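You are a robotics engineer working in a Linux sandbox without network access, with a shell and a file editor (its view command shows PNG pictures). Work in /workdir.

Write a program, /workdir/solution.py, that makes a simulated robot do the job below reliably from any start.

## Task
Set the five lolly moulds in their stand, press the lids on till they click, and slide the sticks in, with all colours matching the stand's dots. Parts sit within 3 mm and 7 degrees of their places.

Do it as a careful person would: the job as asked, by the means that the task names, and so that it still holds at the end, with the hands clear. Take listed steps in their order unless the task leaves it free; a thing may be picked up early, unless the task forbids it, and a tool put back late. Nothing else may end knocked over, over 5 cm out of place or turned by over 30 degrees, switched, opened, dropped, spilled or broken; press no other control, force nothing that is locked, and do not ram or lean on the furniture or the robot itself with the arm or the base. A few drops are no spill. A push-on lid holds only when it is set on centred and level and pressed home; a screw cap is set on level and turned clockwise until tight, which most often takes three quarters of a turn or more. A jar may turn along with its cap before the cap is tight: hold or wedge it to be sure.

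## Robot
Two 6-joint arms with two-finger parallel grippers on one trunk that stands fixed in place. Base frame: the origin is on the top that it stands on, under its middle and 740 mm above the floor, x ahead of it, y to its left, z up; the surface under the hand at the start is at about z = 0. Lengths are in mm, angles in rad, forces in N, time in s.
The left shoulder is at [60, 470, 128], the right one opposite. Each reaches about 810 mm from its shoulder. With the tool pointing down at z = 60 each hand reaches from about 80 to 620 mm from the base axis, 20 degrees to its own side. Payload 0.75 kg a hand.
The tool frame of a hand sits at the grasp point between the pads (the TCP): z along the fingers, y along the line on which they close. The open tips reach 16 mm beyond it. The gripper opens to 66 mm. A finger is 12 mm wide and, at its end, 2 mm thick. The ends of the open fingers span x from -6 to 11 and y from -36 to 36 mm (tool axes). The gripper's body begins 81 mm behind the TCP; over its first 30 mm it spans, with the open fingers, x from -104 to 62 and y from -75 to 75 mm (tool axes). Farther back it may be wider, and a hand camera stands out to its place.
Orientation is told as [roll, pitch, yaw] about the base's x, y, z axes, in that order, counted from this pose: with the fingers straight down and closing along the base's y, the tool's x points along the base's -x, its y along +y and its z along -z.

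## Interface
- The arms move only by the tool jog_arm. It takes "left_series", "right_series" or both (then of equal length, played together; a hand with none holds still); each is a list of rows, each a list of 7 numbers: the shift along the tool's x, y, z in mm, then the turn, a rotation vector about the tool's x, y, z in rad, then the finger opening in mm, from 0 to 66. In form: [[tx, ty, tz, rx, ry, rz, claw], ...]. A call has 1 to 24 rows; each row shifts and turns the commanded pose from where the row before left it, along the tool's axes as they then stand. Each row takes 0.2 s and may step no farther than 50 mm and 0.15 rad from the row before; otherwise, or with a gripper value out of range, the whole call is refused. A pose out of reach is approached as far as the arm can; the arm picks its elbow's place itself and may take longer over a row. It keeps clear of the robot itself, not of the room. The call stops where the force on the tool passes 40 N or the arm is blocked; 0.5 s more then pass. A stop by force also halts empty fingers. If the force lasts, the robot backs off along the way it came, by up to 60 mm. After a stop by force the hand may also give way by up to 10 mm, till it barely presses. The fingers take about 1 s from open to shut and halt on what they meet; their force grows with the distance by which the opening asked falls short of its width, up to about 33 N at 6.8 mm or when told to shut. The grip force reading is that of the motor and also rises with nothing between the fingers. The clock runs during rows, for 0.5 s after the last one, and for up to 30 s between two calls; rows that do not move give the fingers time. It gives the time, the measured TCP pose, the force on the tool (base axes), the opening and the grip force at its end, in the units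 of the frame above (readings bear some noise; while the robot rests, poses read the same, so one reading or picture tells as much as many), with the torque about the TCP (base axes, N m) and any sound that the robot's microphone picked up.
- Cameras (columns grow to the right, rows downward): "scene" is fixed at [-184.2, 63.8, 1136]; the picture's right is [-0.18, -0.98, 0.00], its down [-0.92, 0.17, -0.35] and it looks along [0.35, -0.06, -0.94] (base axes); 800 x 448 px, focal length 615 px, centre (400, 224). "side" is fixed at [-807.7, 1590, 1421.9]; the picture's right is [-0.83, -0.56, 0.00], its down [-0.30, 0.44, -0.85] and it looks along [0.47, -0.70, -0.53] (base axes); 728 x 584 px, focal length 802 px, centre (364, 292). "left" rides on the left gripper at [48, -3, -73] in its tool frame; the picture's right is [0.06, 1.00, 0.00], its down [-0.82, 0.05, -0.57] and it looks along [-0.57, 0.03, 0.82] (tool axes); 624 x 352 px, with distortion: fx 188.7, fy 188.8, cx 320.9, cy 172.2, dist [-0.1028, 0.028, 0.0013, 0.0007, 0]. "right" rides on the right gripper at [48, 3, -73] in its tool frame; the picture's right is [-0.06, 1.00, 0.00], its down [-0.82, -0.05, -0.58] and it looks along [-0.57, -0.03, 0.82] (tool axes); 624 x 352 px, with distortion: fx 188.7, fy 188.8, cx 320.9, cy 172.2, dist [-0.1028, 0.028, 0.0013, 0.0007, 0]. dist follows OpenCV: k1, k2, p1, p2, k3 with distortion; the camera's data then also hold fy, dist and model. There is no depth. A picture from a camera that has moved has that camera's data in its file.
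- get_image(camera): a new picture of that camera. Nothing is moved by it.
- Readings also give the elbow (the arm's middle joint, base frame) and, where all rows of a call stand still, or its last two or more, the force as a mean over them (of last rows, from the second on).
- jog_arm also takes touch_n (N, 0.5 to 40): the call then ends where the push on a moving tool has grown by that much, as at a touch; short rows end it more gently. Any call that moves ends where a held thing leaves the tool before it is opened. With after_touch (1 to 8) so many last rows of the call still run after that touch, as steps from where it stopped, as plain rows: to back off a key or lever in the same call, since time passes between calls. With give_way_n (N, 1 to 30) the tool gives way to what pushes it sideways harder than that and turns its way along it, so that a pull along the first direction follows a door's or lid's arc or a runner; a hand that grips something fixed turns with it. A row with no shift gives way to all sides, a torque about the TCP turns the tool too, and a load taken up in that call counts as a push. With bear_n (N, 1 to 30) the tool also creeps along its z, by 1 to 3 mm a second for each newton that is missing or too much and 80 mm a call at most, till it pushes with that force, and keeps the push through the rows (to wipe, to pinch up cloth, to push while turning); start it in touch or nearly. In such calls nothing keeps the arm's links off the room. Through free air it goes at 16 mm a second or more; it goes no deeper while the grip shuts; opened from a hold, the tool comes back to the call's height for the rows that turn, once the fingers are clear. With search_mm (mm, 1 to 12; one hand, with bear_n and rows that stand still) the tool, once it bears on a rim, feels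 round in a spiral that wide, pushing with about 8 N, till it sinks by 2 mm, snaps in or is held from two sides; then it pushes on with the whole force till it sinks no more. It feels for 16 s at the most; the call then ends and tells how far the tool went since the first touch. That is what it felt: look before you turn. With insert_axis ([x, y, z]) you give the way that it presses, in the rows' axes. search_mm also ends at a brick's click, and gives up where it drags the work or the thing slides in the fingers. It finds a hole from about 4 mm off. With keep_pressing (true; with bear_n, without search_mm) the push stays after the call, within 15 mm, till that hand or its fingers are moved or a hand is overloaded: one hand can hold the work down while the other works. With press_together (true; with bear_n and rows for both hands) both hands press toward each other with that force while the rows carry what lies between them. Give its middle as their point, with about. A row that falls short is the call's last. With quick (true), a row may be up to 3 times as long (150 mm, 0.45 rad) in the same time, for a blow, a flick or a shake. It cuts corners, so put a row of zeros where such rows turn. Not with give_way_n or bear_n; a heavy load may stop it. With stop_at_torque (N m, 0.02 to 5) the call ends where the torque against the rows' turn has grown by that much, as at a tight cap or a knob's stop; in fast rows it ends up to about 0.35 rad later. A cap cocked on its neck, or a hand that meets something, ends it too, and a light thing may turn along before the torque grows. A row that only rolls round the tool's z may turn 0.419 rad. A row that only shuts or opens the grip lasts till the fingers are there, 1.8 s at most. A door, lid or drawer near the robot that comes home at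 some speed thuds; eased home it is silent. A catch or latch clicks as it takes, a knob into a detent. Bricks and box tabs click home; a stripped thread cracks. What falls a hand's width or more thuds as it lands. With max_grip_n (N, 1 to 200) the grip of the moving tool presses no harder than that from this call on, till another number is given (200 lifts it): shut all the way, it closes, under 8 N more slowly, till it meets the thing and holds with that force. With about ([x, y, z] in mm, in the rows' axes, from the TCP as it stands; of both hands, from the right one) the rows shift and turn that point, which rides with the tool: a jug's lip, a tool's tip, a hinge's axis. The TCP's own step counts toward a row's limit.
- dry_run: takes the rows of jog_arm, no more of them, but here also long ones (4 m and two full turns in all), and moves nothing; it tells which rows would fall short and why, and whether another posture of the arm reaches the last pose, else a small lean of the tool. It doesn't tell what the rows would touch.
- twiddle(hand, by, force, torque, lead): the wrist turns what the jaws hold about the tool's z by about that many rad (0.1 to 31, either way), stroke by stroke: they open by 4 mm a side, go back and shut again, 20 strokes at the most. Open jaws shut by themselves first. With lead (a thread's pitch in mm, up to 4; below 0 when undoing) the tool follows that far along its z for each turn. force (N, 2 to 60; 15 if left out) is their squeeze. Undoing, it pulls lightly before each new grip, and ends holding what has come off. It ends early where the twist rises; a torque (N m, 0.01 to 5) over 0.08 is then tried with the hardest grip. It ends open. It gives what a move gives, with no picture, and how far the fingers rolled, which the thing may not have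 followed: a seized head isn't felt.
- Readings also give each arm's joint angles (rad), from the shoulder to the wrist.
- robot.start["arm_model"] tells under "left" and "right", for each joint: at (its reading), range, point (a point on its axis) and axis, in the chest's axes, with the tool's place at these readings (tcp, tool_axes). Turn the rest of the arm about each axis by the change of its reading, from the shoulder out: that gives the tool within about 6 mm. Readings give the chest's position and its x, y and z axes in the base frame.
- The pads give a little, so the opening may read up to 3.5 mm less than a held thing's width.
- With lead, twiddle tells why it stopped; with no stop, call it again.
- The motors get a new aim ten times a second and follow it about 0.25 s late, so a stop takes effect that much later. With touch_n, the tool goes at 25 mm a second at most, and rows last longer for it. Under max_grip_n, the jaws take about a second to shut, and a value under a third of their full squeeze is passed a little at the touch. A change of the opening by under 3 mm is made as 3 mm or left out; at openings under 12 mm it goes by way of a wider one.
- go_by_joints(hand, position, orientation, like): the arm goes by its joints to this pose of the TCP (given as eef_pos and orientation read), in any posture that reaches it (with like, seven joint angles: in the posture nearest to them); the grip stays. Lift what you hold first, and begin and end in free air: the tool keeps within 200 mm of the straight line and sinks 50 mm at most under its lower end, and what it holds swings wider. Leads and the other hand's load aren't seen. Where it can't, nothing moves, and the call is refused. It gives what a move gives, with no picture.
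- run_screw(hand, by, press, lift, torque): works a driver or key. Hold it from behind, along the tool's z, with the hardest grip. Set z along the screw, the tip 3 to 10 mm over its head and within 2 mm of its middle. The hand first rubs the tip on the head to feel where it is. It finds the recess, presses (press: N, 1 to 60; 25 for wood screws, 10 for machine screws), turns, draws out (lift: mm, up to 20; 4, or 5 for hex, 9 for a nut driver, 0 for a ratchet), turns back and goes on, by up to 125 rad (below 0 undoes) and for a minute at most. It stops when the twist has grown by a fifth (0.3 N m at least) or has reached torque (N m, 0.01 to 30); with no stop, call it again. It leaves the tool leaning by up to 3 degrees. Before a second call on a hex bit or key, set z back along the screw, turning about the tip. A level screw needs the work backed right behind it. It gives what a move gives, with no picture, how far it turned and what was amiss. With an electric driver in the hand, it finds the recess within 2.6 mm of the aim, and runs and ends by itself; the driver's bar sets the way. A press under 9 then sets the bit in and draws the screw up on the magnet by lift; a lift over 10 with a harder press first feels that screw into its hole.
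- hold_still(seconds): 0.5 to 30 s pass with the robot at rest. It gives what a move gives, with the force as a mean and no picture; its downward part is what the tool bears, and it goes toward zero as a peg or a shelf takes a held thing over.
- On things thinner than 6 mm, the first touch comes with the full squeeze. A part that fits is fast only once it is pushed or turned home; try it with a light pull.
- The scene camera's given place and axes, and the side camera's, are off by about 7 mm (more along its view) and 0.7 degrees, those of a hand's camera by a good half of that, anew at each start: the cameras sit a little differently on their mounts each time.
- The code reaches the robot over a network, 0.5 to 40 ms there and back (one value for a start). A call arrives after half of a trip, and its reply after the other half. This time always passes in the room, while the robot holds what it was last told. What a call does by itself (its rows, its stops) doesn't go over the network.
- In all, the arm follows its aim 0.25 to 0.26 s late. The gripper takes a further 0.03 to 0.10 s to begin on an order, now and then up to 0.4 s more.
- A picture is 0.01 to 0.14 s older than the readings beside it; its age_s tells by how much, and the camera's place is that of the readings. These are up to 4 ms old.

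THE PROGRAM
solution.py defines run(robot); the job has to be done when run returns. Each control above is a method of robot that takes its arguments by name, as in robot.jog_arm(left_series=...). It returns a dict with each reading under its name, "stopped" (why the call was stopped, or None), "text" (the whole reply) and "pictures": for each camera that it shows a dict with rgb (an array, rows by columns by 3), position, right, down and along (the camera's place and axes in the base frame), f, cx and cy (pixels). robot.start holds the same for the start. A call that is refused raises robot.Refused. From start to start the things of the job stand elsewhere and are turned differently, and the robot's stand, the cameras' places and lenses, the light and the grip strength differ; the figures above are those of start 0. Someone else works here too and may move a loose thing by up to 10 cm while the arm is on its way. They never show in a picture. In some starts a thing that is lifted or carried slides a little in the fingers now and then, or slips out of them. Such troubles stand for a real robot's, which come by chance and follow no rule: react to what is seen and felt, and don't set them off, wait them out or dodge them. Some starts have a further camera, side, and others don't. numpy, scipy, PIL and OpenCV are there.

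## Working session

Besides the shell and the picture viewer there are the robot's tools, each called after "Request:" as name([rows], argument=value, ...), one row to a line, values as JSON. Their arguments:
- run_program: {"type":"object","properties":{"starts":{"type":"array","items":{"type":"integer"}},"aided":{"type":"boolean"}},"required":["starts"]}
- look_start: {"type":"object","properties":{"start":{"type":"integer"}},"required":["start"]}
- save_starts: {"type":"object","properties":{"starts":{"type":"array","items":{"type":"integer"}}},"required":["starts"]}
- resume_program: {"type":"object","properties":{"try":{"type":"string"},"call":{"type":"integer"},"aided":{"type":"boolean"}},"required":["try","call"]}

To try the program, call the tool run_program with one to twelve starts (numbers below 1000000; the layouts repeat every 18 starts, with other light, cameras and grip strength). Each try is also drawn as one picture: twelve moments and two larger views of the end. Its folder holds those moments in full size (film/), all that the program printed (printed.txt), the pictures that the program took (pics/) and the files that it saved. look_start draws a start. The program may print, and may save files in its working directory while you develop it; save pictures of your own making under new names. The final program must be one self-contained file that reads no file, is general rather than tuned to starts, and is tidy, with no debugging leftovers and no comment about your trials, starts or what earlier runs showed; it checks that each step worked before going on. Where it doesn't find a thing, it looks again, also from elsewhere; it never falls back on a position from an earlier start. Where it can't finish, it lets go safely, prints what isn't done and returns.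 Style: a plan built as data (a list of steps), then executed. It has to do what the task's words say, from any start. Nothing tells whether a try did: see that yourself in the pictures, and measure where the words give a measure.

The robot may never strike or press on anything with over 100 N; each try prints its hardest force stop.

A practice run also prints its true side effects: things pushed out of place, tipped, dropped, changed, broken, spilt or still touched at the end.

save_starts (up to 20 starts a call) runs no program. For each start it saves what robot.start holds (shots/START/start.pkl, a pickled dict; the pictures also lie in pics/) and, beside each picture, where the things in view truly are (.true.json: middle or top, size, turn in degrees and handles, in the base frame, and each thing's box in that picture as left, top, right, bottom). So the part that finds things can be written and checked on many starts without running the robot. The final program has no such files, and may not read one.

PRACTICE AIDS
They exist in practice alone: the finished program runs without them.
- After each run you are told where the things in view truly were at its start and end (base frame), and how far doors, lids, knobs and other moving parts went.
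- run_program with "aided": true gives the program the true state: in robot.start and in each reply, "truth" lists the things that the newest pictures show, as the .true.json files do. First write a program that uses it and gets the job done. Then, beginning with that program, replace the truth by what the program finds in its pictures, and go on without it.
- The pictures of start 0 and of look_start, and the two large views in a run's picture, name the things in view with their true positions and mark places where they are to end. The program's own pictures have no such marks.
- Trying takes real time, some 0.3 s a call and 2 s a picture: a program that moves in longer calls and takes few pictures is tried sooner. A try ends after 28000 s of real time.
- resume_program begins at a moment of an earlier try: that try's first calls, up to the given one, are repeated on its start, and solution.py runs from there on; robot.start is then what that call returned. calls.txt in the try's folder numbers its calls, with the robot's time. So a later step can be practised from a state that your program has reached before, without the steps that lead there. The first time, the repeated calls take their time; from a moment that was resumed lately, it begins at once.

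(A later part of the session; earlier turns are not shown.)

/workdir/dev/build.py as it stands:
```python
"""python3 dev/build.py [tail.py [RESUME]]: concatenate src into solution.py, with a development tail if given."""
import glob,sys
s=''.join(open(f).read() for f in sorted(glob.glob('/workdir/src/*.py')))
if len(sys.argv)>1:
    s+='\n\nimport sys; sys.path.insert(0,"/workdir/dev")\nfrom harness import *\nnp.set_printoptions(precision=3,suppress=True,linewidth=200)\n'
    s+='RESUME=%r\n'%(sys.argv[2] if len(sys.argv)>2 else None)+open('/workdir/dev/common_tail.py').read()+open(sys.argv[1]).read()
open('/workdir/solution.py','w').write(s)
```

```bash
cd /workdir && ls runs/036_start85 && grep -n "TROUBLE" -B14 -A16 runs/036_start85/log.txt | cut -c1-220 | tail -50; echo ------; grep -n "TROUBLE" -B16 -A16 runs/036_start87/log.txt | cut -c1-220 | tail -50
```

```text
calls.txt
ck
film
film.png
fits
log.txt
pics
printed.txt
rec.pkl
solution.py
158-430 settle right 0 [0.1 -0.5 -0.3 | 0.3 -0.2 -0.2]
159-432 grip right 41.7 {} -> 41.8 0.0 None
160-434 fit locate_stand None m 0.97 n 203 [-0.1 -0.0 0.6 | -0.0 -0.0 -0.0] at [ 358.8 -164.2    0.1]
161-434 fit locate_seated blue m 0.96 n 154 [-4.5 0.2 2.5 | -0.0 -0.6 0.4] at [ 354.2 -264.7   97.1]
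162-437 fit locate_stand None m 1.00 n 47 [0.2 -0.5 0.5 | -0.0 0.0 -0.2] at [ 359.  -164.7    0.6]
163-437 fit locate_seated blue m 0.73 n 209 [-1.4 0.1 0.5 | -0.3 0.1 -0.0] at [ 357.  -265.2   95.6]
164-437 == ckpt press lid 5 till it clicks t=643
165-440 settle right 0 [0.3 0.4 -1.0 | 0.3 -0.2 -0.0]
166-447 settle right 0 [-0.0 0.3 -0.7 | 0.2 -0.0 0.2]
167-454 grip right 66.0 {} -> 66.0 0.1 None
168-458 fit locate blue m 0.83 n 187 [-2.5 0.2 1.2 | -0.3 -0.3 -0.2] at [ 354.6 -265.    96.3]
169-460 fit locate blue m 0.79 n 193 [0.4 -0.1 -0.0 | -0.3 -0.4 -0.1] at [ 355.1 -265.1   96.3]
170-461 settle right 0 [0.3 0.1 -1.1 | -0.2 -0.2 -0.1]
171-462 grip right 0 {'max_grip_n': 18.0} -> 52.3 16.3 None
172:463 TROUBLE press lid 5 till it clicks Trouble('the blue lid did not click') ['press_lid']
173-468 == ckpt recovered
174-471 fit measure_hold blue m 0.87 n 153 [0.7 -1.0 -0.5 | -2.2 0.5 1.0] at [ 357.3 -222.9  138.1]
175-471 fit locate_stand None m 1.00 n 146 [-0.3 0.1 -0.4 | -0.0 -0.0 0.3] at [ 358.7 -164.6    0.2]
176-471 fit locate_seated None m 0.92 n 128 [0.1 -0.4 -0.5 | -0.0 -0.0 0.5] at [ 359.3 -265.    98.6]
177-473 settle right 0 [0.6 0.3 0.6 | -0.1 0.4 -0.3]
178-475 grip right 59.8 {} -> 59.9 0.1 None
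179-477 fit locate_stand None m 0.98 n 203 [-0.3 0.0 -0.1 | -0.0 0.0 0.1] at [ 358.4 -164.5    0.1]
180-477 fit locate_seated blue m 0.90 n 194 [-0.4 0.5 1.0 | 0.1 -0.1 0.8] at [ 358.8 -264.4   95.6]
181-480 settle right 0 [-0.6 -1.1 -1.2 | 0.3 -0.1 -0.2]
182-481 SOUND heard: snap
183-483 == ckpt slide stick 1 in t=721
184-484 grip right 24 {} -> 23.8 0.1 None
185-488 fit locate red m 1.00 n 65 [-0.0 -0.3 0.4 | -0.0 -0.2 0.6] at [ 482.3 -380.6  109.4]
186-490 fit locate red m 1.00 n 81 [-0.9 -0.0 1.3 | -0.1 -0.3 -0.0] at [ 481.3 -380.6  110.7]
187-492 settle right 1 [-0.1 -0.8 1.3 | 0.1 -0.0 0.2]
188-493 grip right 0 {'max_grip_n': 18.0} -> 10.2 15.4 None
------
194-487 fit locate blue m 1.00 n 154 [0.3 0.2 -0.3 | 0.0 -0.0 0.1] at [   4.8 -589.4    1.4]
195-488 settle right 0 [-0.4 1.0 -1.1 | -0.2 0.1 0.8]
196-489 grip right 0 {'max_grip_n': 18.0} -> 51.6 17.5 None
197-494 fit measure_hold blue m 0.84 n 129 [-1.9 -0.5 8.8 | -0.0 -1.3 0.1] at [ 305.9 -323.6  111.6]
198-494 fit locate_stand None m 0.98 n 187 [0.0 0.1 0.3 | 0.0 0.0 -0.0] at [ 305.9 -263.2    0.1]
199-494 fit locate_seated None m 0.75 n 136 [0.4 0.5 -1.2 | 0.1 0.0 -0.2] at [ 306.5 -362.7   97.9]
200-500 settle right 4 [-1.2 1.8 1.8 | -0.7 0.0 -0.2]
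201-502 grip right 59.9 {} -> 59.7 0.0 None
202-504 fit locate_stand None m 1.00 n 213 [0.4 0.0 0.3 | 0.0 -0.0 -0.0] at [ 306.3 -263.2    0.4]
203-504 fit locate_seated blue m 0.34 n 154 [-0.1 2.3 -0.2 | -0.1 0.0 -0.0] at [ 306.8 -360.4   94.7]
204-507 fit locate_stand None m 1.00 n 40 [0.2 0.2 -0.2 | -0.0 0.0 -0.2] at [ 306.5 -263.     0.2]
205-507 fit locate_seated blue m 0.31 n 208 [0.5 2.5 0.2 | -0.3 -0.4 3.2] at [ 307.2 -360.    94.9]
206-510 fit locate_stand None m 1.00 n 62 [-0.0 -0.3 0.4 | -0.0 0.0 0.1] at [ 306.4 -263.3    0.6]
207-510 fit locate_seated blue m 0.47 n 203 [-0.5 1.6 0.5 | -0.2 -0.5 -1.1] at [ 306.3 -361.1   95.6]
208-513 fit locate_stand None m 1.00 n 71 [-0.3 -0.6 0.1 | -0.0 -0.0 -0.1] at [ 306.2 -263.8    0.7]
209-513 fit locate_seated blue m 0.47 n 183 [0.3 3.5 -0.6 | -0.5 -0.0 0.5] at [ 306.6 -359.9   94.6]
210:513 TROUBLE set lid 5 on its mould Trouble('the blue lid is not in its seat') ['set_lid', 'place']
211-518 == ckpt recovered
212-521 fit locate_stand None m 0.84 n 50 [0.2 0.7 -0.1 | -0.0 0.0 -0.1] at [ 306.3 -263.2    0.6]
213-521 fit locate_seated blue m 0.32 n 208 [0.5 2.8 0.2 | -0.3 -0.4 2.6] at [ 306.9 -359.9   95.3]
214-524 fit locate_stand None m 0.95 n 77 [0.1 -0.2 0.2 | -0.0 0.0 0.3] at [ 306.4 -263.4    0.8]
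215-524 fit locate_seated blue m 0.52 n 188 [-0.2 2.1 -0.0 | -0.2 -0.3 0.3] at [ 306.9 -360.8   95.3]
216-527 fit locate_stand None m 0.93 n 85 [-0.7 -0.2 0.2 | -0.0 -0.0 0.0] at [ 305.7 -263.6    1. ]
217-527 fit locate_seated blue m 0.45 n 183 [0.1 3.2 0.1 | -0.4 -0.3 1.1] at [ 306.5 -359.9   95.6]
218-542 fit look_closely blue m 0.73 n 522 [-0.5 -2.6 6.0 | -13.3 -0.6 0.1] at [ 306.7 -356.5   95.8]
219-542 fit look_closely blue m 0.73 n 522 [0.3 -2.7 0.6 | -13.1 -0.3 -0.7] at [ 306.6 -356.5   95.9]
220-542 fit look_closely blue m 0.57 n 336 [-0.3 -0.7 -0.3 | -2.4 2.9 0.4] at [ 306.6 -352.5   98.3]
221-543 grip right 66.0 {} -> 65.8 0.2 None
222-548 fit locate blue m 0.71 n 169 [0.0 0.1 -1.0 | 0.2 0.0 -0.0] at [ 306.7 -356.3   94.8]
223-550 fit locate blue m 0.83 n 167 [0.1 0.2 0.6 | 0.3 -0.0 0.1] at [ 306.8 -356.1   95.4]
224-551 settle right 0 [0.1 0.9 -0.4 | 0.1 0.1 0.1]
225-552 grip right 0 {'max_grip_n': 18.0} -> 51.6 17.8 None
226-557 fit measure_hold blue m 0.91 n 153 [-0.0 -0.6 -0.1 | 0.4 -0.2 0.0] at [ 305.8 -319.3  134. ]
```

View /workdir/runs/036_start87/film.png

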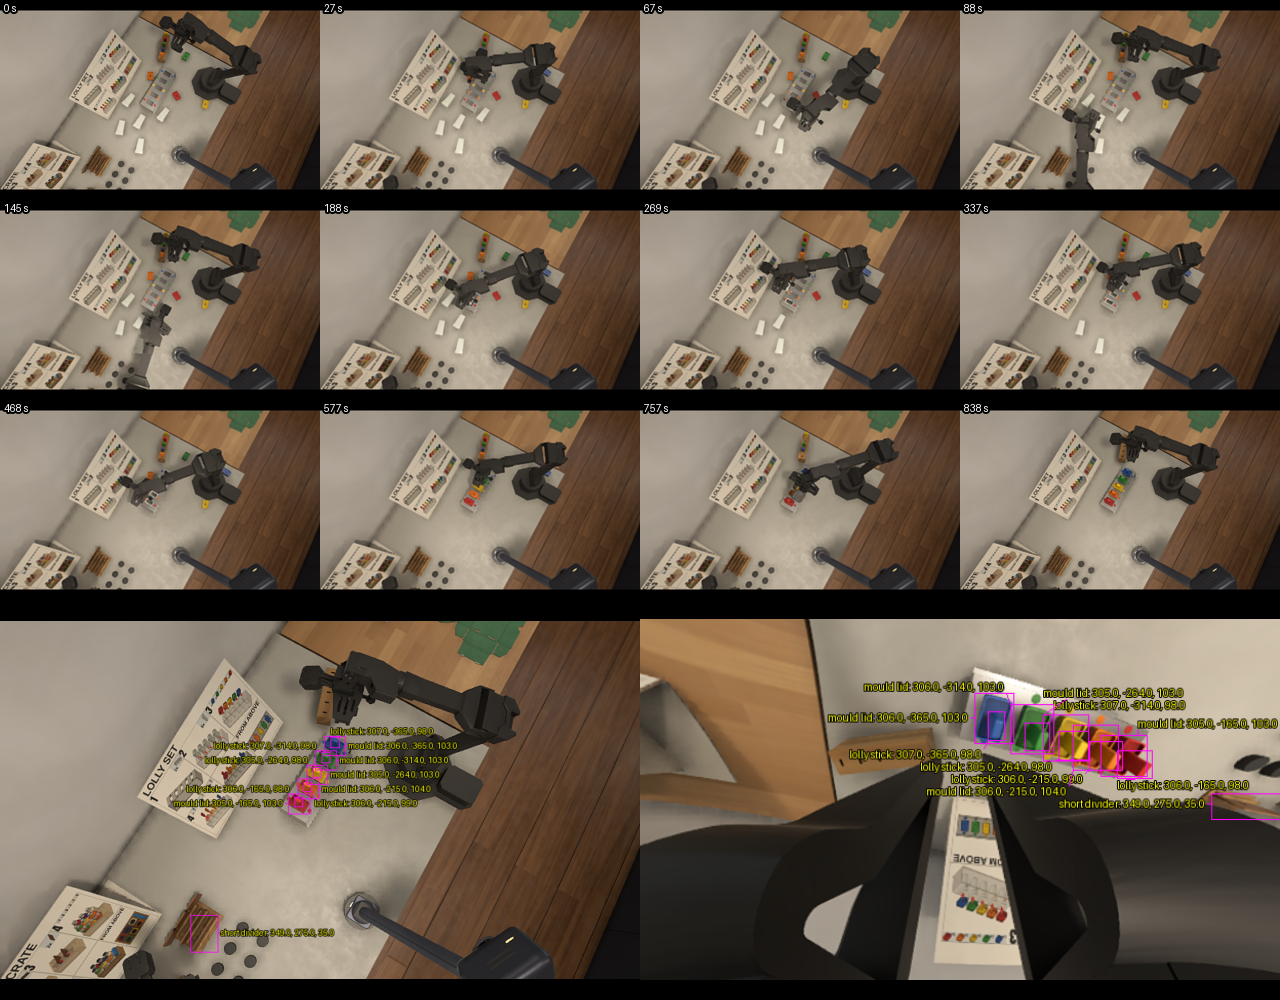

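Request:
run_program(starts=[88,89,90,91,92,93,94,95,96,97,98,99])

```text
start 88: the program ran to its end; ended at 775 s after 627 calls; force stops 0; side effects: none; picture: runs/037_start88/film.png
truly, at the start (base frame, mm): lolly mould middle [155.0, -70.0, 12.0], turned 121.0 degrees; lolly stick middle [410.0, -519.0, 58.0], turned -74.0 degrees; lolly mould middle [251.0, -78.0, 12.0], turned 79.0 degrees; lolly stick middle [381.0, -421.0, 58.0], turned -74.0 degrees; lolly mould middle [436.0, -15.0, 12.0], turned 82.0 degrees; lolly stick middle [419.0, -552.0, 58.0], turned -74.0 degrees; lolly mould middle [291.0, 143.0, 12.0], turned 87.0 degrees; lolly stick middle [400.0, -487.0, 58.0], turned -74.0 degrees; lolly mould middle [390.0, 109.0, 12.0], turned 84.0 degrees; lolly stick middle [391.0, -454.0, 58.0], turned -74.0 degrees; mould lid middle [172.0, -324.0, 9.0], turned -144.0 degrees; mould lid middle [284.0, -429.0, 9.0], turned -17.0 degrees; mould lid middle [448.0, -189.0, 9.0], turned 1.0 degrees; mould lid middle [239.0, -260.0, 9.0], turned 2.0 degrees; mould lid middle [238.0, -338.0, 9.0], turned -6.0 degrees; stick holder middle [400.0, -487.0, 32.0], turned -74.0 degrees
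truly, at the end (base frame, mm): lolly mould middle [356.0, -314.0, 57.0], turned 90.0 degrees; lolly stick middle [356.0, -114.0, 98.0], turned -92.0 degrees; lolly mould middle [355.0, -164.0, 57.0], turned 90.0 degrees; lolly stick middle [355.0, -164.0, 98.0], turned -91.0 degrees; lolly mould middle [356.0, -114.0, 57.0], turned 90.0 degrees; lolly stick middle [355.0, -216.0, 98.0], turned -90.0 degrees; lolly mould middle [356.0, -264.0, 57.0], turned 90.0 degrees; lolly stick middle [356.0, -264.0, 98.0], turned -90.0 degrees; lolly mould middle [356.0, -215.0, 57.0], turned 90.0 degrees; lolly stick middle [357.0, -314.0, 98.0], turned -90.0 degrees; mould lid middle [356.0, -114.0, 103.0], turned -90.0 degrees; mould lid middle [355.0, -164.0, 103.0], turned 90.0 degrees; mould lid middle [356.0, -215.0, 103.0], turned -90.0 degrees; mould lid middle [356.0, -264.0, 103.0], turned 90.0 degrees; mould lid middle [356.0, -314.0, 103.0], turned -90.0 degrees; short divider middle [399.0, 325.0, 35.0], turned -90.0 degrees
set lid 3 on its mould: the yellow lid is not where it was
ALL DONE

start 89: the program ran to its end; ended at 727 s after 598 calls; force stops 0; side effects: none; picture: runs/037_start89/film.png
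truly, at the start (base frame, mm): lolly mould middle [237.0, -24.0, 12.0], turned 90.0 degrees; lolly stick middle [409.0, -519.0, 58.0], turned -93.0 degrees; lolly mould middle [321.0, -10.0, 12.0], turned 90.0 degrees; lolly stick middle [414.0, -417.0, 58.0], turned -93.0 degrees; lolly mould middle [419.0, -15.0, 12.0], turned 103.0 degrees; lolly stick middle [408.0, -553.0, 58.0], turned -93.0 degrees; lolly mould middle [270.0, 143.0, 12.0], turned 108.0 degrees; lolly stick middle [411.0, -485.0, 58.0], turned -93.0 degrees; lolly mould middle [503.0, 114.0, 12.0], turned 53.0 degrees; lolly stick middle [412.0, -451.0, 58.0], turned -93.0 degrees; mould lid middle [225.0, -321.0, 9.0], turned -100.0 degrees; mould lid middle [463.0, -260.0, 9.0], turned -73.0 degrees; mould lid middle [243.0, -492.0, 9.0], turned -79.0 degrees; mould lid middle [208.0, -171.0, 9.0], turned -134.0 degrees; mould lid middle [512.0, -507.0, 9.0], turned -92.0 degrees; ice block middle [470.0, 560.0, 44.0], turned -90.0 degrees
truly, at the end (base frame, mm): lolly mould middle [356.0, -264.0, 57.0], turned 90.0 degrees; lolly stick middle [356.0, -116.0, 98.0], turned -90.0 degrees; lolly mould middle [356.0, -165.0, 57.0], turned 90.0 degrees; lolly stick middle [356.0, -166.0, 98.0], turned -91.0 degrees; lolly mould middle [356.0, -115.0, 57.0], turned 90.0 degrees; lolly stick middle [356.0, -214.0, 98.0], turned -90.0 degrees; lolly mould middle [356.0, -315.0, 57.0], turned 90.0 degrees; lolly stick middle [357.0, -265.0, 98.0], turned -90.0 degrees; lolly mould middle [356.0, -214.0, 57.0], turned 90.0 degrees; lolly stick middle [357.0, -316.0, 98.0], turned -90.0 degrees; mould lid middle [356.0, -115.0, 103.0], turned 90.0 degrees; mould lid middle [356.0, -165.0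, 103.0], turned 90.0 degrees; mould lid middle [356.0, -214.0, 103.0], turned -90.0 degrees; mould lid middle [356.0, -264.0, 103.0], turned -90.0 degrees; mould lid middle [356.0, -315.0, 103.0], turned -89.0 degrees; bottle cap middle [250.0, 328.0, 8.0], turned -90.0 degrees
truly, parts that move: green mailer left inner wall turns from 90 (shut) to 0 (open) degrees: 0 at the start, 0 to 0 on the way, 0 at the end
ALL DONE

start 90: the program ran to its end; ended at 718 s after 595 calls; force stops 0; side effects: none; picture: runs/037_start90/film.png
truly, at the start (base frame, mm): lolly mould middle [106.0, -95.0, 12.0], turned 76.0 degrees; lolly stick middle [373.0, -506.0, 58.0], turned -78.0 degrees; lolly mould middle [195.0, -32.0, 12.0], turned 108.0 degrees; lolly stick middle [351.0, -407.0, 58.0], turned -78.0 degrees; lolly mould middle [321.0, 4.0, 12.0], turned 96.0 degrees; lolly stick middle [380.0, -540.0, 58.0], turned -78.0 degrees; lolly mould middle [156.0, 126.0, 12.0], turned 69.0 degrees; lolly stick middle [366.0, -473.0, 58.0], turned -78.0 degrees; lolly mould middle [421.0, 129.0, 12.0], turned 109.0 degrees; lolly stick middle [359.0, -440.0, 58.0], turned -78.0 degrees; mould lid middle [201.0, -474.0, 9.0], turned -90.0 degrees; mould lid middle [197.0, -352.0, 9.0], turned 31.0 degrees; mould lid middle [404.0, -147.0, 9.0], turned -155.0 degrees; mould lid middle [159.0, -200.0, 9.0], turned 34.0 degrees; mould lid middle [79.0, -284.0, 9.0], turned 68.0 degrees; ice block middle [420.0, 560.0, 44.0], turned -90.0 degrees
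truly, at the end (base frame, mm): lolly mould middle [306.0, -115.0, 57.0], turned 90.0 degrees; lolly stick middle [306.0, -115.0, 98.0], turned -91.0 degrees; lolly mould middle [306.0, -264.0, 57.0], turned 90.0 degrees; lolly stick middle [306.0, -164.0, 98.0], turned -90.0 degrees; lolly mould middle [306.0, -164.0, 57.0], turned 90.0 degrees; lolly stick middle [306.0, -214.0, 98.0], turned -90.0 degrees; lolly mould middle [306.0, -214.0, 57.0], turned 90.0 degrees; lolly stick middle [306.0, -264.0, 98.0], turned -91.0 degrees; lolly mould middle [306.0, -314.0, 57.0], turned 90.0 degrees; lolly stick middle [306.0, -314.0, 98.0], turned -90.0 degrees; mould lid middle [306.0, -115.0, 103.0], turned -91.0 degrees; mould lid middle [306.0, -164.0, 103.0], turned -90.0 degrees; mould lid middle [306.0, -214.0, 103.0], turned 90.0 degrees; mould lid middle [306.0, -264.0, 103.0], turned 90.0 degrees; mould lid middle [306.0, -314.0, 103.0], turned 90.0 degrees; short divider middle [349.0, 325.0, 35.0], turned -90.0 degrees
ALL DONE

start 91: the program ran to its end; ended at 761 s after 610 calls; force stops 0; side effects: none; picture: runs/037_start91/film.png
truly, at the start (base frame, mm): lolly mould middle [113.0, -11.0, 12.0], turned 102.0 degrees; lolly stick middle [442.0, -525.0, 58.0], turned -92.0 degrees; lolly mould middle [301.0, -6.0, 12.0], turned 97.0 degrees; lolly stick middle [445.0, -423.0, 58.0], turned -92.0 degrees; lolly mould middle [416.0, 24.0, 12.0], turned 110.0 degrees; lolly stick middle [441.0, -559.0, 58.0], turned -92.0 degrees; lolly mould middle [242.0, 122.0, 12.0], turned 54.0 degrees; lolly stick middle [443.0, -491.0, 58.0], turned -92.0 degrees; lolly mould middle [356.0, 138.0, 12.0], turned 116.0 degrees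; lolly stick middle [444.0, -457.0, 58.0], turned -92.0 degrees; mould lid middle [184.0, -184.0, 9.0], turned -67.0 degrees; mould lid middle [411.0, -301.0, 9.0], turned 139.0 degrees; mould lid middle [428.0, -150.0, 9.0], turned -109.0 degrees; mould lid middle [363.0, -496.0, 9.0], turned 137.0 degrees; mould lid middle [262.0, -496.0, 9.0], turned 142.0 degrees; ice block middle [420.0, 560.0, 44.0], turned -90.0 degrees
truly, at the end (base frame, mm): lolly mould middle [305.0, -114.0, 57.0], turned 90.0 degrees; lolly stick middle [305.0, -114.0, 98.0], turned -89.0 degrees; lolly mould middle [306.0, -164.0, 57.0], turned 90.0 degrees; lolly stick middle [306.0, -164.0, 98.0], turned -91.0 degrees; lolly mould middle [306.0, -214.0, 57.0], turned 90.0 degrees; lolly stick middle [307.0, -214.0, 98.0], turned -90.0 degrees; lolly mould middle [305.0, -264.0, 57.0], turned 90.0 degrees; lolly stick middle [306.0, -264.0, 98.0], turned -91.0 degrees; lolly mould middle [306.0, -314.0, 57.0], turned 90.0 degrees; lolly stick middle [307.0, -314.0, 98.0], turned -90.0 degrees; mould lid middle [305.0, -114.0, 103.0], turned 90.0 degrees; mould lid middle [306.0, -164.0, 103.0], turned 90.0 degrees; mould lid middle [306.0, -214.0, 103.0], turned -91.0 degrees; mould lid middle [305.0, -264.0, 103.0], turned -90.0 degrees; mould lid middle [306.0, -314.0, 103.0], turned 90.0 degrees; short divider middle [349.0, 325.0, 35.0], turned -90.0 degrees
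ALL DONE

start 92: the program ran to its end; ended at 719 s after 582 calls; force stops 0; side effects: none; picture: runs/037_start92/film.png
truly, at the start (base frame, mm): lolly mould middle [158.0, 31.0, 12.0], turned 115.0 degrees; lolly stick middle [411.0, -345.0, 58.0], turned -86.0 degrees; lolly mould middle [264.0, 55.0, 12.0], turned 94.0 degrees; lolly stick middle [405.0, -243.0, 58.0], turned -86.0 degrees; lolly mould middle [415.0, 57.0, 12.0], turned 75.0 degrees; lolly stick middle [414.0, -379.0, 58.0], turned -86.0 degrees; lolly mould middle [168.0, 172.0, 12.0], turned 90.0 degrees; lolly stick middle [409.0, -311.0, 58.0], turned -86.0 degrees; lolly mould middle [338.0, 187.0, 12.0], turned 81.0 degrees; lolly stick middle [407.0, -277.0, 58.0], turned -86.0 degrees; mould lid middle [338.0, -482.0, 9.0], turned 143.0 degrees; mould lid middle [180.0, -264.0, 9.0], turned 52.0 degrees; mould lid middle [116.0, -177.0, 9.0], turned 143.0 degrees; mould lid middle [179.0, -71.0, 9.0], turned -141.0 degrees; mould lid middle [244.0, -382.0, 9.0], turned -151.0 degrees; stick holder middle [409.0, -311.0, 32.0], turned -86.0 degrees
truly, at the end (base frame, mm): lolly mould middle [306.0, -265.0, 57.0], turned 90.0 degrees; lolly stick middle [306.0, -64.0, 98.0], turned -90.0 degrees; lolly mould middle [306.0, -115.0, 57.0], turned 90.0 degrees; lolly stick middle [306.0, -115.0, 98.0], turned -90.0 degrees; lolly mould middle [306.0, -64.0, 57.0], turned 90.0 degrees; lolly stick middle [306.0, -166.0, 98.0], turned -90.0 degrees; lolly mould middle [306.0, -215.0, 57.0], turned 90.0 degrees; lolly stick middle [306.0, -215.0, 98.0], turned -91.0 degrees; lolly mould middle [306.0, -165.0, 57.0], turned 90.0 degrees; lolly stick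 middle [306.0, -265.0, 98.0], turned -91.0 degrees; mould lid middle [306.0, -64.0, 103.0], turned -90.0 degrees; mould lid middle [306.0, -115.0, 103.0], turned 90.0 degrees; mould lid middle [306.0, -165.0, 103.0], turned 91.0 degrees; mould lid middle [306.0, -215.0, 103.0], turned 90.0 degrees; mould lid middle [306.0, -265.0, 103.0], turned -90.0 degrees; short divider middle [349.0, 375.0, 35.0], turned -90.0 degrees
ALL DONE

start 93: the program ran to its end; ended at 809 s after 655 calls; force stops 0; side effects: none; picture: runs/037_start93/film.png
truly, at the start (base frame, mm): lolly mould middle [173.0, -82.0, 12.0], turned 125.0 degrees; lolly stick middle [390.0, -456.0, 58.0], turned -92.0 degrees; lolly mould middle [295.0, 46.0, 12.0], turned 110.0 degrees; lolly stick middle [393.0, -354.0, 58.0], turned -92.0 degrees; lolly mould middle [418.0, -30.0, 12.0], turned 77.0 degrees; lolly stick middle [389.0, -490.0, 58.0], turned -92.0 degrees; lolly mould middle [199.0, 115.0, 12.0], turned 74.0 degrees; lolly stick middle [391.0, -422.0, 58.0], turned -92.0 degrees; lolly mould middle [412.0, 113.0, 12.0], turned 122.0 degrees; lolly stick middle [392.0, -388.0, 58.0], turned -92.0 degrees; mould lid middle [555.0, -455.0, 9.0], turned 39.0 degrees; mould lid middle [406.0, -276.0, 9.0], turned 82.0 degrees; mould lid middle [274.0, -435.0, 9.0], turned 93.0 degrees; mould lid middle [237.0, -502.0, 9.0], turned 15.0 degrees; mould lid middle [72.0, -220.0, 9.0], turned 26.0 degrees; stick holder middle [391.0, -422.0, 32.0], turned -92.0 degrees
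truly, at the end (base frame, mm): lolly mould middle [306.0, -165.0, 57.0], turned -90.0 degrees; lolly stick middle [306.0, -64.0, 98.0], turned -91.0 degrees; lolly mould middle [304.0, -114.0, 57.0], turned 90.0 degrees; lolly stick middle [304.0, -114.0, 98.0], turned -90.0 degrees; lolly mould middle [306.0, -64.0, 57.0], turned 90.0 degrees; lolly stick middle [306.0, -165.0, 98.0], turned -90.0 degrees; lolly mould middle [306.0, -215.0, 57.0], turned 90.0 degrees; lolly stick middle [306.0, -214.0, 98.0], turned -91.0 degrees; lolly mould middle [305.0, -264.0, 57.0], turned 90.0 degrees; lolly stick middle [304.0, -264.0, 98.0], turned -90.0 degrees; mould lid middle [306.0, -64.0, 103.0], turned -90.0 degrees; mould lid middle [304.0, -114.0, 103.0], turned -90.0 degrees; mould lid middle [306.0, -165.0, 103.0], turned -90.0 degrees; mould lid middle [306.0, -215.0, 103.0], turned 89.0 degrees; mould lid middle [305.0, -264.0, 103.0], turned 90.0 degrees; short divider middle [349.0, 375.0, 35.0], turned -90.0 degrees
set mould 3 in the stand: stopped in row 7 (left hand): the held thing left the tool
ALL DONE

start 94: the program ran to its end; ended at 775 s after 676 calls; force stops 0; side effects: none; picture: runs/037_start94/film.png
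truly, at the start (base frame, mm): lolly mould middle [183.0, -15.0, 12.0], turned 80.0 degrees; lolly stick middle [455.0, -494.0, 58.0], turned -75.0 degrees; lolly mould middle [282.0, -12.0, 12.0], turned 95.0 degrees; lolly stick middle [428.0, -396.0, 58.0], turned -75.0 degrees; lolly mould middle [479.0, -124.0, 12.0], turned 104.0 degrees; lolly stick middle [463.0, -527.0, 58.0], turned -75.0 degrees; lolly mould middle [274.0, 151.0, 12.0], turned 66.0 degrees; lolly stick middle [446.0, -461.0, 58.0], turned -75.0 degrees; lolly mould middle [491.0, 136.0, 12.0], turned 102.0 degrees; lolly stick middle [437.0, -429.0, 58.0], turned -75.0 degrees; mould lid middle [471.0, -329.0, 9.0], turned 160.0 degrees; mould lid middle [204.0, -502.0, 9.0], turned -166.0 degrees; mould lid middle [210.0, -373.0, 9.0], turned 124.0 degrees; mould lid middle [298.0, -459.0, 9.0], turned -124.0 degrees; mould lid middle [235.0, -259.0, 9.0], turned 127.0 degrees; ice block middle [470.0, 560.0, 44.0], turned -90.0 degrees
truly, at the end (base frame, mm): lolly mould middle [356.0, -265.0, 57.0], turned 90.0 degrees; lolly stick middle [355.0, -116.0, 98.0], turned -89.0 degrees; lolly mould middle [356.0, -165.0, 57.0], turned 90.0 degrees; lolly stick middle [356.0, -165.0, 98.0], turned -90.0 degrees; lolly mould middle [355.0, -115.0, 57.0], turned 90.0 degrees; lolly stick middle [356.0, -216.0, 98.0], turned -90.0 degrees; lolly mould middle [356.0, -215.0, 57.0], turned 90.0 degrees; lolly stick middle [356.0, -265.0, 98.0], turned -90.0 degrees; lolly mould middle [356.0, -314.0, 57.0], turned 90.0 degrees; lolly stick middle [356.0, -314.0, 98.0], turned -88.0 degrees; mould lid middle [355.0, -115.0, 103.0], turned 91.0 degrees; mould lid middle [356.0, -165.0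, 103.0], turned -90.0 degrees; mould lid middle [356.0, -215.0, 103.0], turned 90.0 degrees; mould lid middle [356.0, -265.0, 103.0], turned -90.0 degrees; mould lid middle [356.0, -314.0, 103.0], turned 90.0 degrees; bottle cap middle [250.0, 328.0, 8.0], turned -90.0 degrees
set lid 4 on its mould: the green lid is not where it was
ALL DONE

start 95: the program ran to its end; ended at 739 s after 579 calls; force stops 0; side effects: none; picture: runs/037_start95/film.png
truly, at the start (base frame, mm): lolly mould middle [160.0, -56.0, 12.0], turned 119.0 degrees; lolly stick middle [419.0, -526.0, 58.0], turned -82.0 degrees; lolly mould middle [305.0, -12.0, 12.0], turned 77.0 degrees; lolly stick middle [405.0, -425.0, 58.0], turned -82.0 degrees; lolly mould middle [392.0, -14.0, 12.0], turned 104.0 degrees; lolly stick middle [424.0, -560.0, 58.0], turned -82.0 degrees; lolly mould middle [173.0, 118.0, 12.0], turned 83.0 degrees; lolly stick middle [414.0, -492.0, 58.0], turned -82.0 degrees; lolly mould middle [292.0, 137.0, 12.0], turned 81.0 degrees; lolly stick middle [410.0, -459.0, 58.0], turned -82.0 degrees; mould lid middle [544.0, -445.0, 9.0], turned 66.0 degrees; mould lid middle [254.0, -426.0, 9.0], turned 166.0 degrees; mould lid middle [225.0, -497.0, 9.0], turned -88.0 degrees; mould lid middle [213.0, -171.0, 9.0], turned -163.0 degrees; mould lid middle [332.0, -561.0, 9.0], turned -33.0 degrees; ice block middle [470.0, 560.0, 44.0], turned -90.0 degrees
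truly, at the end (base frame, mm): lolly mould middle [356.0, -315.0, 57.0], turned 90.0 degrees; lolly stick middle [356.0, -115.0, 98.0], turned -91.0 degrees; lolly mould middle [356.0, -165.0, 57.0], turned 90.0 degrees; lolly stick middle [356.0, -165.0, 98.0], turned -90.0 degrees; lolly mould middle [355.0, -114.0, 57.0], turned 90.0 degrees; lolly stick middle [356.0, -216.0, 98.0], turned -91.0 degrees; lolly mould middle [356.0, -266.0, 57.0], turned 90.0 degrees; lolly stick middle [356.0, -266.0, 98.0], turned -91.0 degrees; lolly mould middle [356.0, -216.0, 57.0], turned 90.0 degrees; lolly stick middle [357.0, -314.0, 98.0], turned -90.0 degrees; mould lid middle [355.0, -114.0, 103.0], turned -90.0 degrees; mould lid middle [356.0, -165.0, 103.0], turned 90.0 degrees; mould lid middle [356.0, -216.0, 103.0], turned -90.0 degrees; mould lid middle [356.0, -266.0, 103.0], turned -90.0 degrees; mould lid middle [356.0, -315.0, 103.0], turned 90.0 degrees; bottle cap middle [250.0, 328.0, 8.0], turned -90.0 degrees
ALL DONE

start 96: the program ran to its end; ended at 734 s after 605 calls; force stops 0; side effects: none; picture: runs/037_start96/film.png
truly, at the start (base frame, mm): lolly mould middle [174.0, -25.0, 12.0], turned 72.0 degrees; lolly stick middle [496.0, -496.0, 58.0], turned -91.0 degrees; lolly mould middle [348.0, -17.0, 12.0], turned 82.0 degrees; lolly stick middle [498.0, -394.0, 58.0], turned -91.0 degrees; lolly mould middle [458.0, -19.0, 12.0], turned 75.0 degrees; lolly stick middle [495.0, -530.0, 58.0], turned -91.0 degrees; lolly mould middle [276.0, 39.0, 12.0], turned 83.0 degrees; lolly stick middle [497.0, -462.0, 58.0], turned -91.0 degrees; lolly mould middle [308.0, 151.0, 12.0], turned 54.0 degrees; lolly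 stick middle [498.0, -428.0, 58.0], turned -91.0 degrees; mould lid middle [245.0, -405.0, 9.0], turned -138.0 degrees; mould lid middle [348.0, -480.0, 9.0], turned -155.0 degrees; mould lid middle [233.0, -263.0, 9.0], turned -129.0 degrees; mould lid middle [477.0, -178.0, 9.0], turned -171.0 degrees; mould lid middle [476.0, -284.0, 9.0], turned 140.0 degrees; ice block middle [470.0, 560.0, 44.0], turned -90.0 degrees
truly, at the end (base frame, mm): lolly mould middle [356.0, -265.0, 57.0], turned 90.0 degrees; lolly stick middle [355.0, -115.0, 98.0], turned -89.0 degrees; lolly mould middle [355.0, -165.0, 57.0], turned 90.0 degrees; lolly stick middle [354.0, -165.0, 98.0], turned -91.0 degrees; lolly mould middle [355.0, -115.0, 57.0], turned 90.0 degrees; lolly stick middle [355.0, -214.0, 98.0], turned -90.0 degrees; lolly mould middle [356.0, -314.0, 57.0], turned 90.0 degrees; lolly stick middle [355.0, -265.0, 98.0], turned -90.0 degrees; lolly mould middle [355.0, -214.0, 57.0], turned 90.0 degrees; lolly stick middle [356.0, -314.0, 98.0], turned -91.0 degrees; mould lid middle [355.0, -115.0, 103.0], turned -90.0 degrees; mould lid middle [355.0, -165.0, 103.0], turned -91.0 degrees; mould lid middle [355.0, -214.0, 103.0], turned 90.0 degrees; mould lid middle [356.0, -265.0, 103.0], turned -89.0 degrees; mould lid middle [356.0, -314.0, 103.0], turned 90.0 degrees; bottle cap middle [250.0, 328.0, 8.0], turned -90.0 degrees
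ALL DONE

start 97: the program ran to its end; ended at 769 s after 647 calls; force stops 0; side effects: none; picture: runs/037_start97/film.png
truly, at the start (base frame, mm): lolly mould middle [117.0, -40.0, 12.0], turned 107.0 degrees; lolly stick middle [388.0, -435.0, 58.0], turned -94.0 degrees; lolly mould middle [295.0, 44.0, 12.0], turned 94.0 degrees; lolly stick middle [396.0, -333.0, 58.0], turned -94.0 degrees; lolly mould middle [421.0, 42.0, 12.0], turned 60.0 degrees; lolly stick middle [385.0, -469.0, 58.0], turned -94.0 degrees; lolly mould middle [218.0, 85.0, 12.0], turned 79.0 degrees; lolly stick middle [391.0, -401.0, 58.0], turned -94.0 degrees; lolly mould middle [287.0, 198.0, 12.0], turned 76.0 degrees; lolly stick middle [393.0, -367.0, 58.0], turned -94.0 degrees; mould lid middle [112.0, -314.0, 9.0], turned -19.0 degrees; mould lid middle [190.0, -354.0, 9.0], turned 69.0 degrees; mould lid middle [150.0, -157.0, 9.0], turned 81.0 degrees; mould lid middle [420.0, -93.0, 9.0], turned -94.0 degrees; mould lid middle [516.0, -446.0, 9.0], turned -137.0 degrees; short divider middle [385.0, 375.0, 35.0], turned -90.0 degrees
truly, at the end (base frame, mm): lolly mould middle [306.0, -264.0, 57.0], turned 90.0 degrees; lolly stick middle [305.0, -65.0, 98.0], turned -90.0 degrees; lolly mould middle [306.0, -114.0, 57.0], turned 90.0 degrees; lolly stick middle [306.0, -114.0, 98.0], turned -90.0 degrees; lolly mould middle [305.0, -165.0, 57.0], turned 90.0 degrees; lolly stick middle [305.0, -165.0, 98.0], turned -90.0 degrees; lolly mould middle [305.0, -65.0, 57.0], turned 90.0 degrees; lolly stick middle [306.0, -215.0, 98.0], turned -91.0 degrees; lolly mould middle [305.0, -215.0, 57.0], turned 90.0 degrees; lolly stick middle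 [306.0, -264.0, 98.0], turned -90.0 degrees; mould lid middle [305.0, -65.0, 103.0], turned -90.0 degrees; mould lid middle [306.0, -114.0, 103.0], turned 90.0 degrees; mould lid middle [305.0, -165.0, 103.0], turned -90.0 degrees; mould lid middle [305.0, -215.0, 103.0], turned -91.0 degrees; mould lid middle [306.0, -264.0, 103.0], turned -90.0 degrees; short divider middle [349.0, 375.0, 35.0], turned -90.0 degrees
set lid 5 on its mould: the blue lid is not where it was
ALL DONE

start 98: the program ran to its end; ended at 761 s after 635 calls; force stops 0; side effects: none; picture: runs/037_start98/film.png
truly, at the start (base frame, mm): lolly mould middle [204.0, -99.0, 12.0], turned 76.0 degrees; lolly stick middle [450.0, -522.0, 58.0], turned -79.0 degrees; lolly mould middle [331.0, -19.0, 12.0], turned 95.0 degrees; lolly stick middle [430.0, -422.0, 58.0], turned -79.0 degrees; lolly mould middle [417.0, -7.0, 12.0], turned 86.0 degrees; lolly stick middle [456.0, -555.0, 58.0], turned -79.0 degrees; lolly mould middle [190.0, 74.0, 12.0], turned 113.0 degrees; lolly stick middle [443.0, -488.0, 58.0], turned -79.0 degrees; lolly mould middle [519.0, 124.0, 12.0], turned 119.0 degrees; lolly stick middle [437.0, -455.0, 58.0], turned -79.0 degrees; mould lid middle [312.0, -459.0, 9.0], turned -132.0 degrees; mould lid middle [241.0, -335.0, 9.0], turned -129.0 degrees; mould lid middle [223.0, -493.0, 9.0], turned -174.0 degrees; mould lid middle [244.0, -250.0, 9.0], turned 53.0 degrees; mould lid middle [151.0, -341.0, 9.0], turned -67.0 degrees; ice block middle [470.0, 560.0, 44.0], turned -90.0 degrees
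truly, at the end (base frame, mm): lolly mould middle [356.0, -215.0, 57.0], turned 90.0 degrees; lolly stick middle [356.0, -114.0, 98.0], turned -91.0 degrees; lolly mould middle [355.0, -265.0, 57.0], turned 90.0 degrees; lolly stick middle [356.0, -164.0, 98.0], turned -91.0 degrees; lolly mould middle [356.0, -165.0, 57.0], turned 90.0 degrees; lolly stick middle [356.0, -215.0, 98.0], turned -90.0 degrees; lolly mould middle [355.0, -315.0, 57.0], turned 90.0 degrees; lolly stick middle [356.0, -265.0, 98.0], turned -89.0 degrees; lolly mould middle [356.0, -114.0, 57.0], turned 90.0 degrees; lolly stick middle [356.0, -316.0, 98.0], turned -90.0 degrees; mould lid middle [356.0, -114.0, 103.0], turned -90.0 degrees; mould lid middle [356.0, -165.0, 103.0], turned 90.0 degrees; mould lid middle [356.0, -215.0, 103.0], turned -90.0 degrees; mould lid middle [355.0, -265.0, 103.0], turned 90.0 degrees; mould lid middle [355.0, -315.0, 103.0], turned -90.0 degrees; short divider middle [399.0, 325.0, 35.0], turned -90.0 degrees
ALL DONE

start 99: the program ran to its end; ended at 728 s after 598 calls; force stops 0; side effects: none; picture: runs/037_start99/film.png
truly, at the start (base frame, mm): lolly mould middle [137.0, 10.0, 12.0], turned 56.0 degrees; lolly stick middle [337.0, -442.0, 58.0], turned -108.0 degrees; lolly mould middle [313.0, 52.0, 12.0], turned 87.0 degrees; lolly stick middle [369.0, -345.0, 58.0], turned -108.0 degrees; lolly mould middle [411.0, 41.0, 12.0], turned 101.0 degrees; lolly stick middle [326.0, -474.0, 58.0], turned -108.0 degrees; lolly mould middle [301.0, 194.0, 12.0], turned 84.0 degrees; lolly stick middle [348.0, -409.0, 58.0], turned -108.0 degrees; lolly mould middle [413.0, 160.0, 12.0], turned 54.0 degrees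; lolly stick middle [358.0, -377.0, 58.0], turned -108.0 degrees; mould lid middle [204.0, -277.0, 9.0], turned -103.0 degrees; mould lid middle [253.0, -508.0, 9.0], turned -47.0 degrees; mould lid middle [156.0, -205.0, 9.0], turned 23.0 degrees; mould lid middle [547.0, -409.0, 9.0], turned 127.0 degrees; mould lid middle [230.0, -416.0, 9.0], turned -60.0 degrees; short divider middle [399.0, 375.0, 35.0], turned -90.0 degrees
truly, at the end (base frame, mm): lolly mould middle [355.0, -216.0, 57.0], turned 90.0 degrees; lolly stick middle [356.0, -65.0, 98.0], turned 90.0 degrees; lolly mould middle [355.0, -115.0, 57.0], turned 90.0 degrees; lolly stick middle [355.0, -116.0, 98.0], turned -90.0 degrees; lolly mould middle [355.0, -65.0, 57.0], turned 90.0 degrees; lolly stick middle [356.0, -165.0, 98.0], turned -91.0 degrees; lolly mould middle [356.0, -265.0, 57.0], turned 89.0 degrees; lolly stick middle [354.0, -215.0, 98.0], turned -90.0 degrees; lolly mould middle [356.0, -164.0, 57.0], turned 90.0 degrees; lolly stick middle [355.0, -264.0, 98.0], turned -91.0 degrees; mould lid middle [355.0, -65.0, 103.0], turned 90.0 degrees; mould lid middle [355.0, -115.0, 103.0], turned 90.0 degrees; mould lid middle [356.0, -164.0, 103.0], turned 90.0 degrees; mould lid middle [355.0, -216.0, 103.0], turned -90.0 degrees; mould lid middle [356.0, -265.0, 103.0], turned -91.0 degrees; stick holder middle [347.0, -408.0, 32.0], turned -108.0 degrees
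ALL DONE
```

```bash
cd /workdir && python3 dev/build.py && python3 dev/unused.py; python3 -c "import solution; print(len(solution.PLAN), 'steps')"; grep -nE "open\(|pickle|harness|truth|sys\.|import " solution.py; grep -niE "start [0-9]|trial|earlier run|debug|TODO" solution.py; md5sum solution.py; tail -52 solution.py
```

```text
unused def run
lines 1842 longest 130 over 130: 0
24 steps
8:from collections import Counter, namedtuple
9:from contextlib import suppress
10:from dataclasses import dataclass
11:from itertools import combinations, islice, product
13:import cv2
14:import numpy as np
15:from scipy.optimize import least_squares, linear_sum_assignment
16:from scipy.spatial.transform import Rotation
6ff3cc4a3ac5cb1ecda04af8fba2dc1f  solution.py
        if arm.load:
            put_down(cell, arm)


# ---------------------------------------------------------------- the plan

Step = namedtuple("Step", "title action arguments")
TRIES = 8


def per_slot(*entries):
    return [Step(title.format(slot + 1), action, (slot,)) for slot in range(len(SLOTS)) for title, action in entries]


PLAN = [Step("raise the hands", get_ready, ()),
        Step("find the stand and its colours", find_stand, ()),
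        Step("find the parts", survey, ()),
        *per_slot(("set mould {} in the stand", set_mould)),
        *per_slot(("set lid {} on its mould", set_lid), ("press lid {} till it clicks", press_lid)),
        *per_slot(("slide stick {} in", slide_stick)),
        Step("draw the hands clear", clear_hands, ())]


def attempt(cell, title, action, arguments=()):
    """Tells whether the action went through."""
    try:
        action(cell, *arguments)
        return True
    except (Trouble, cell.robot.Refused) as trouble:
        print(f"{title}: {trouble}")
        return False


def carry_out(cell, step):
    """Try a step, and again after a mishap, now and then with a new grip. Tells whether it was done."""
    for count in range(1, TRIES + 1):
        if attempt(cell, *step):
            return True
        attempt(cell, "draw back", recover)
        if count % 4 == 0 and not attempt(cell, "put the part down", set_aside):
            attempt(cell, "draw back", recover)
    return False


def run(robot):
    cell = Cell(robot)
    for done, step in enumerate(PLAN):
        if not carry_out(cell, step):
            attempt(cell, "draw the hands clear", clear_hands)
            print("Not done:", "; ".join(step.title for step in PLAN[done:]))
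            return
    print("All five lolly moulds stand in their places with lids clicked on and sticks in.")
```

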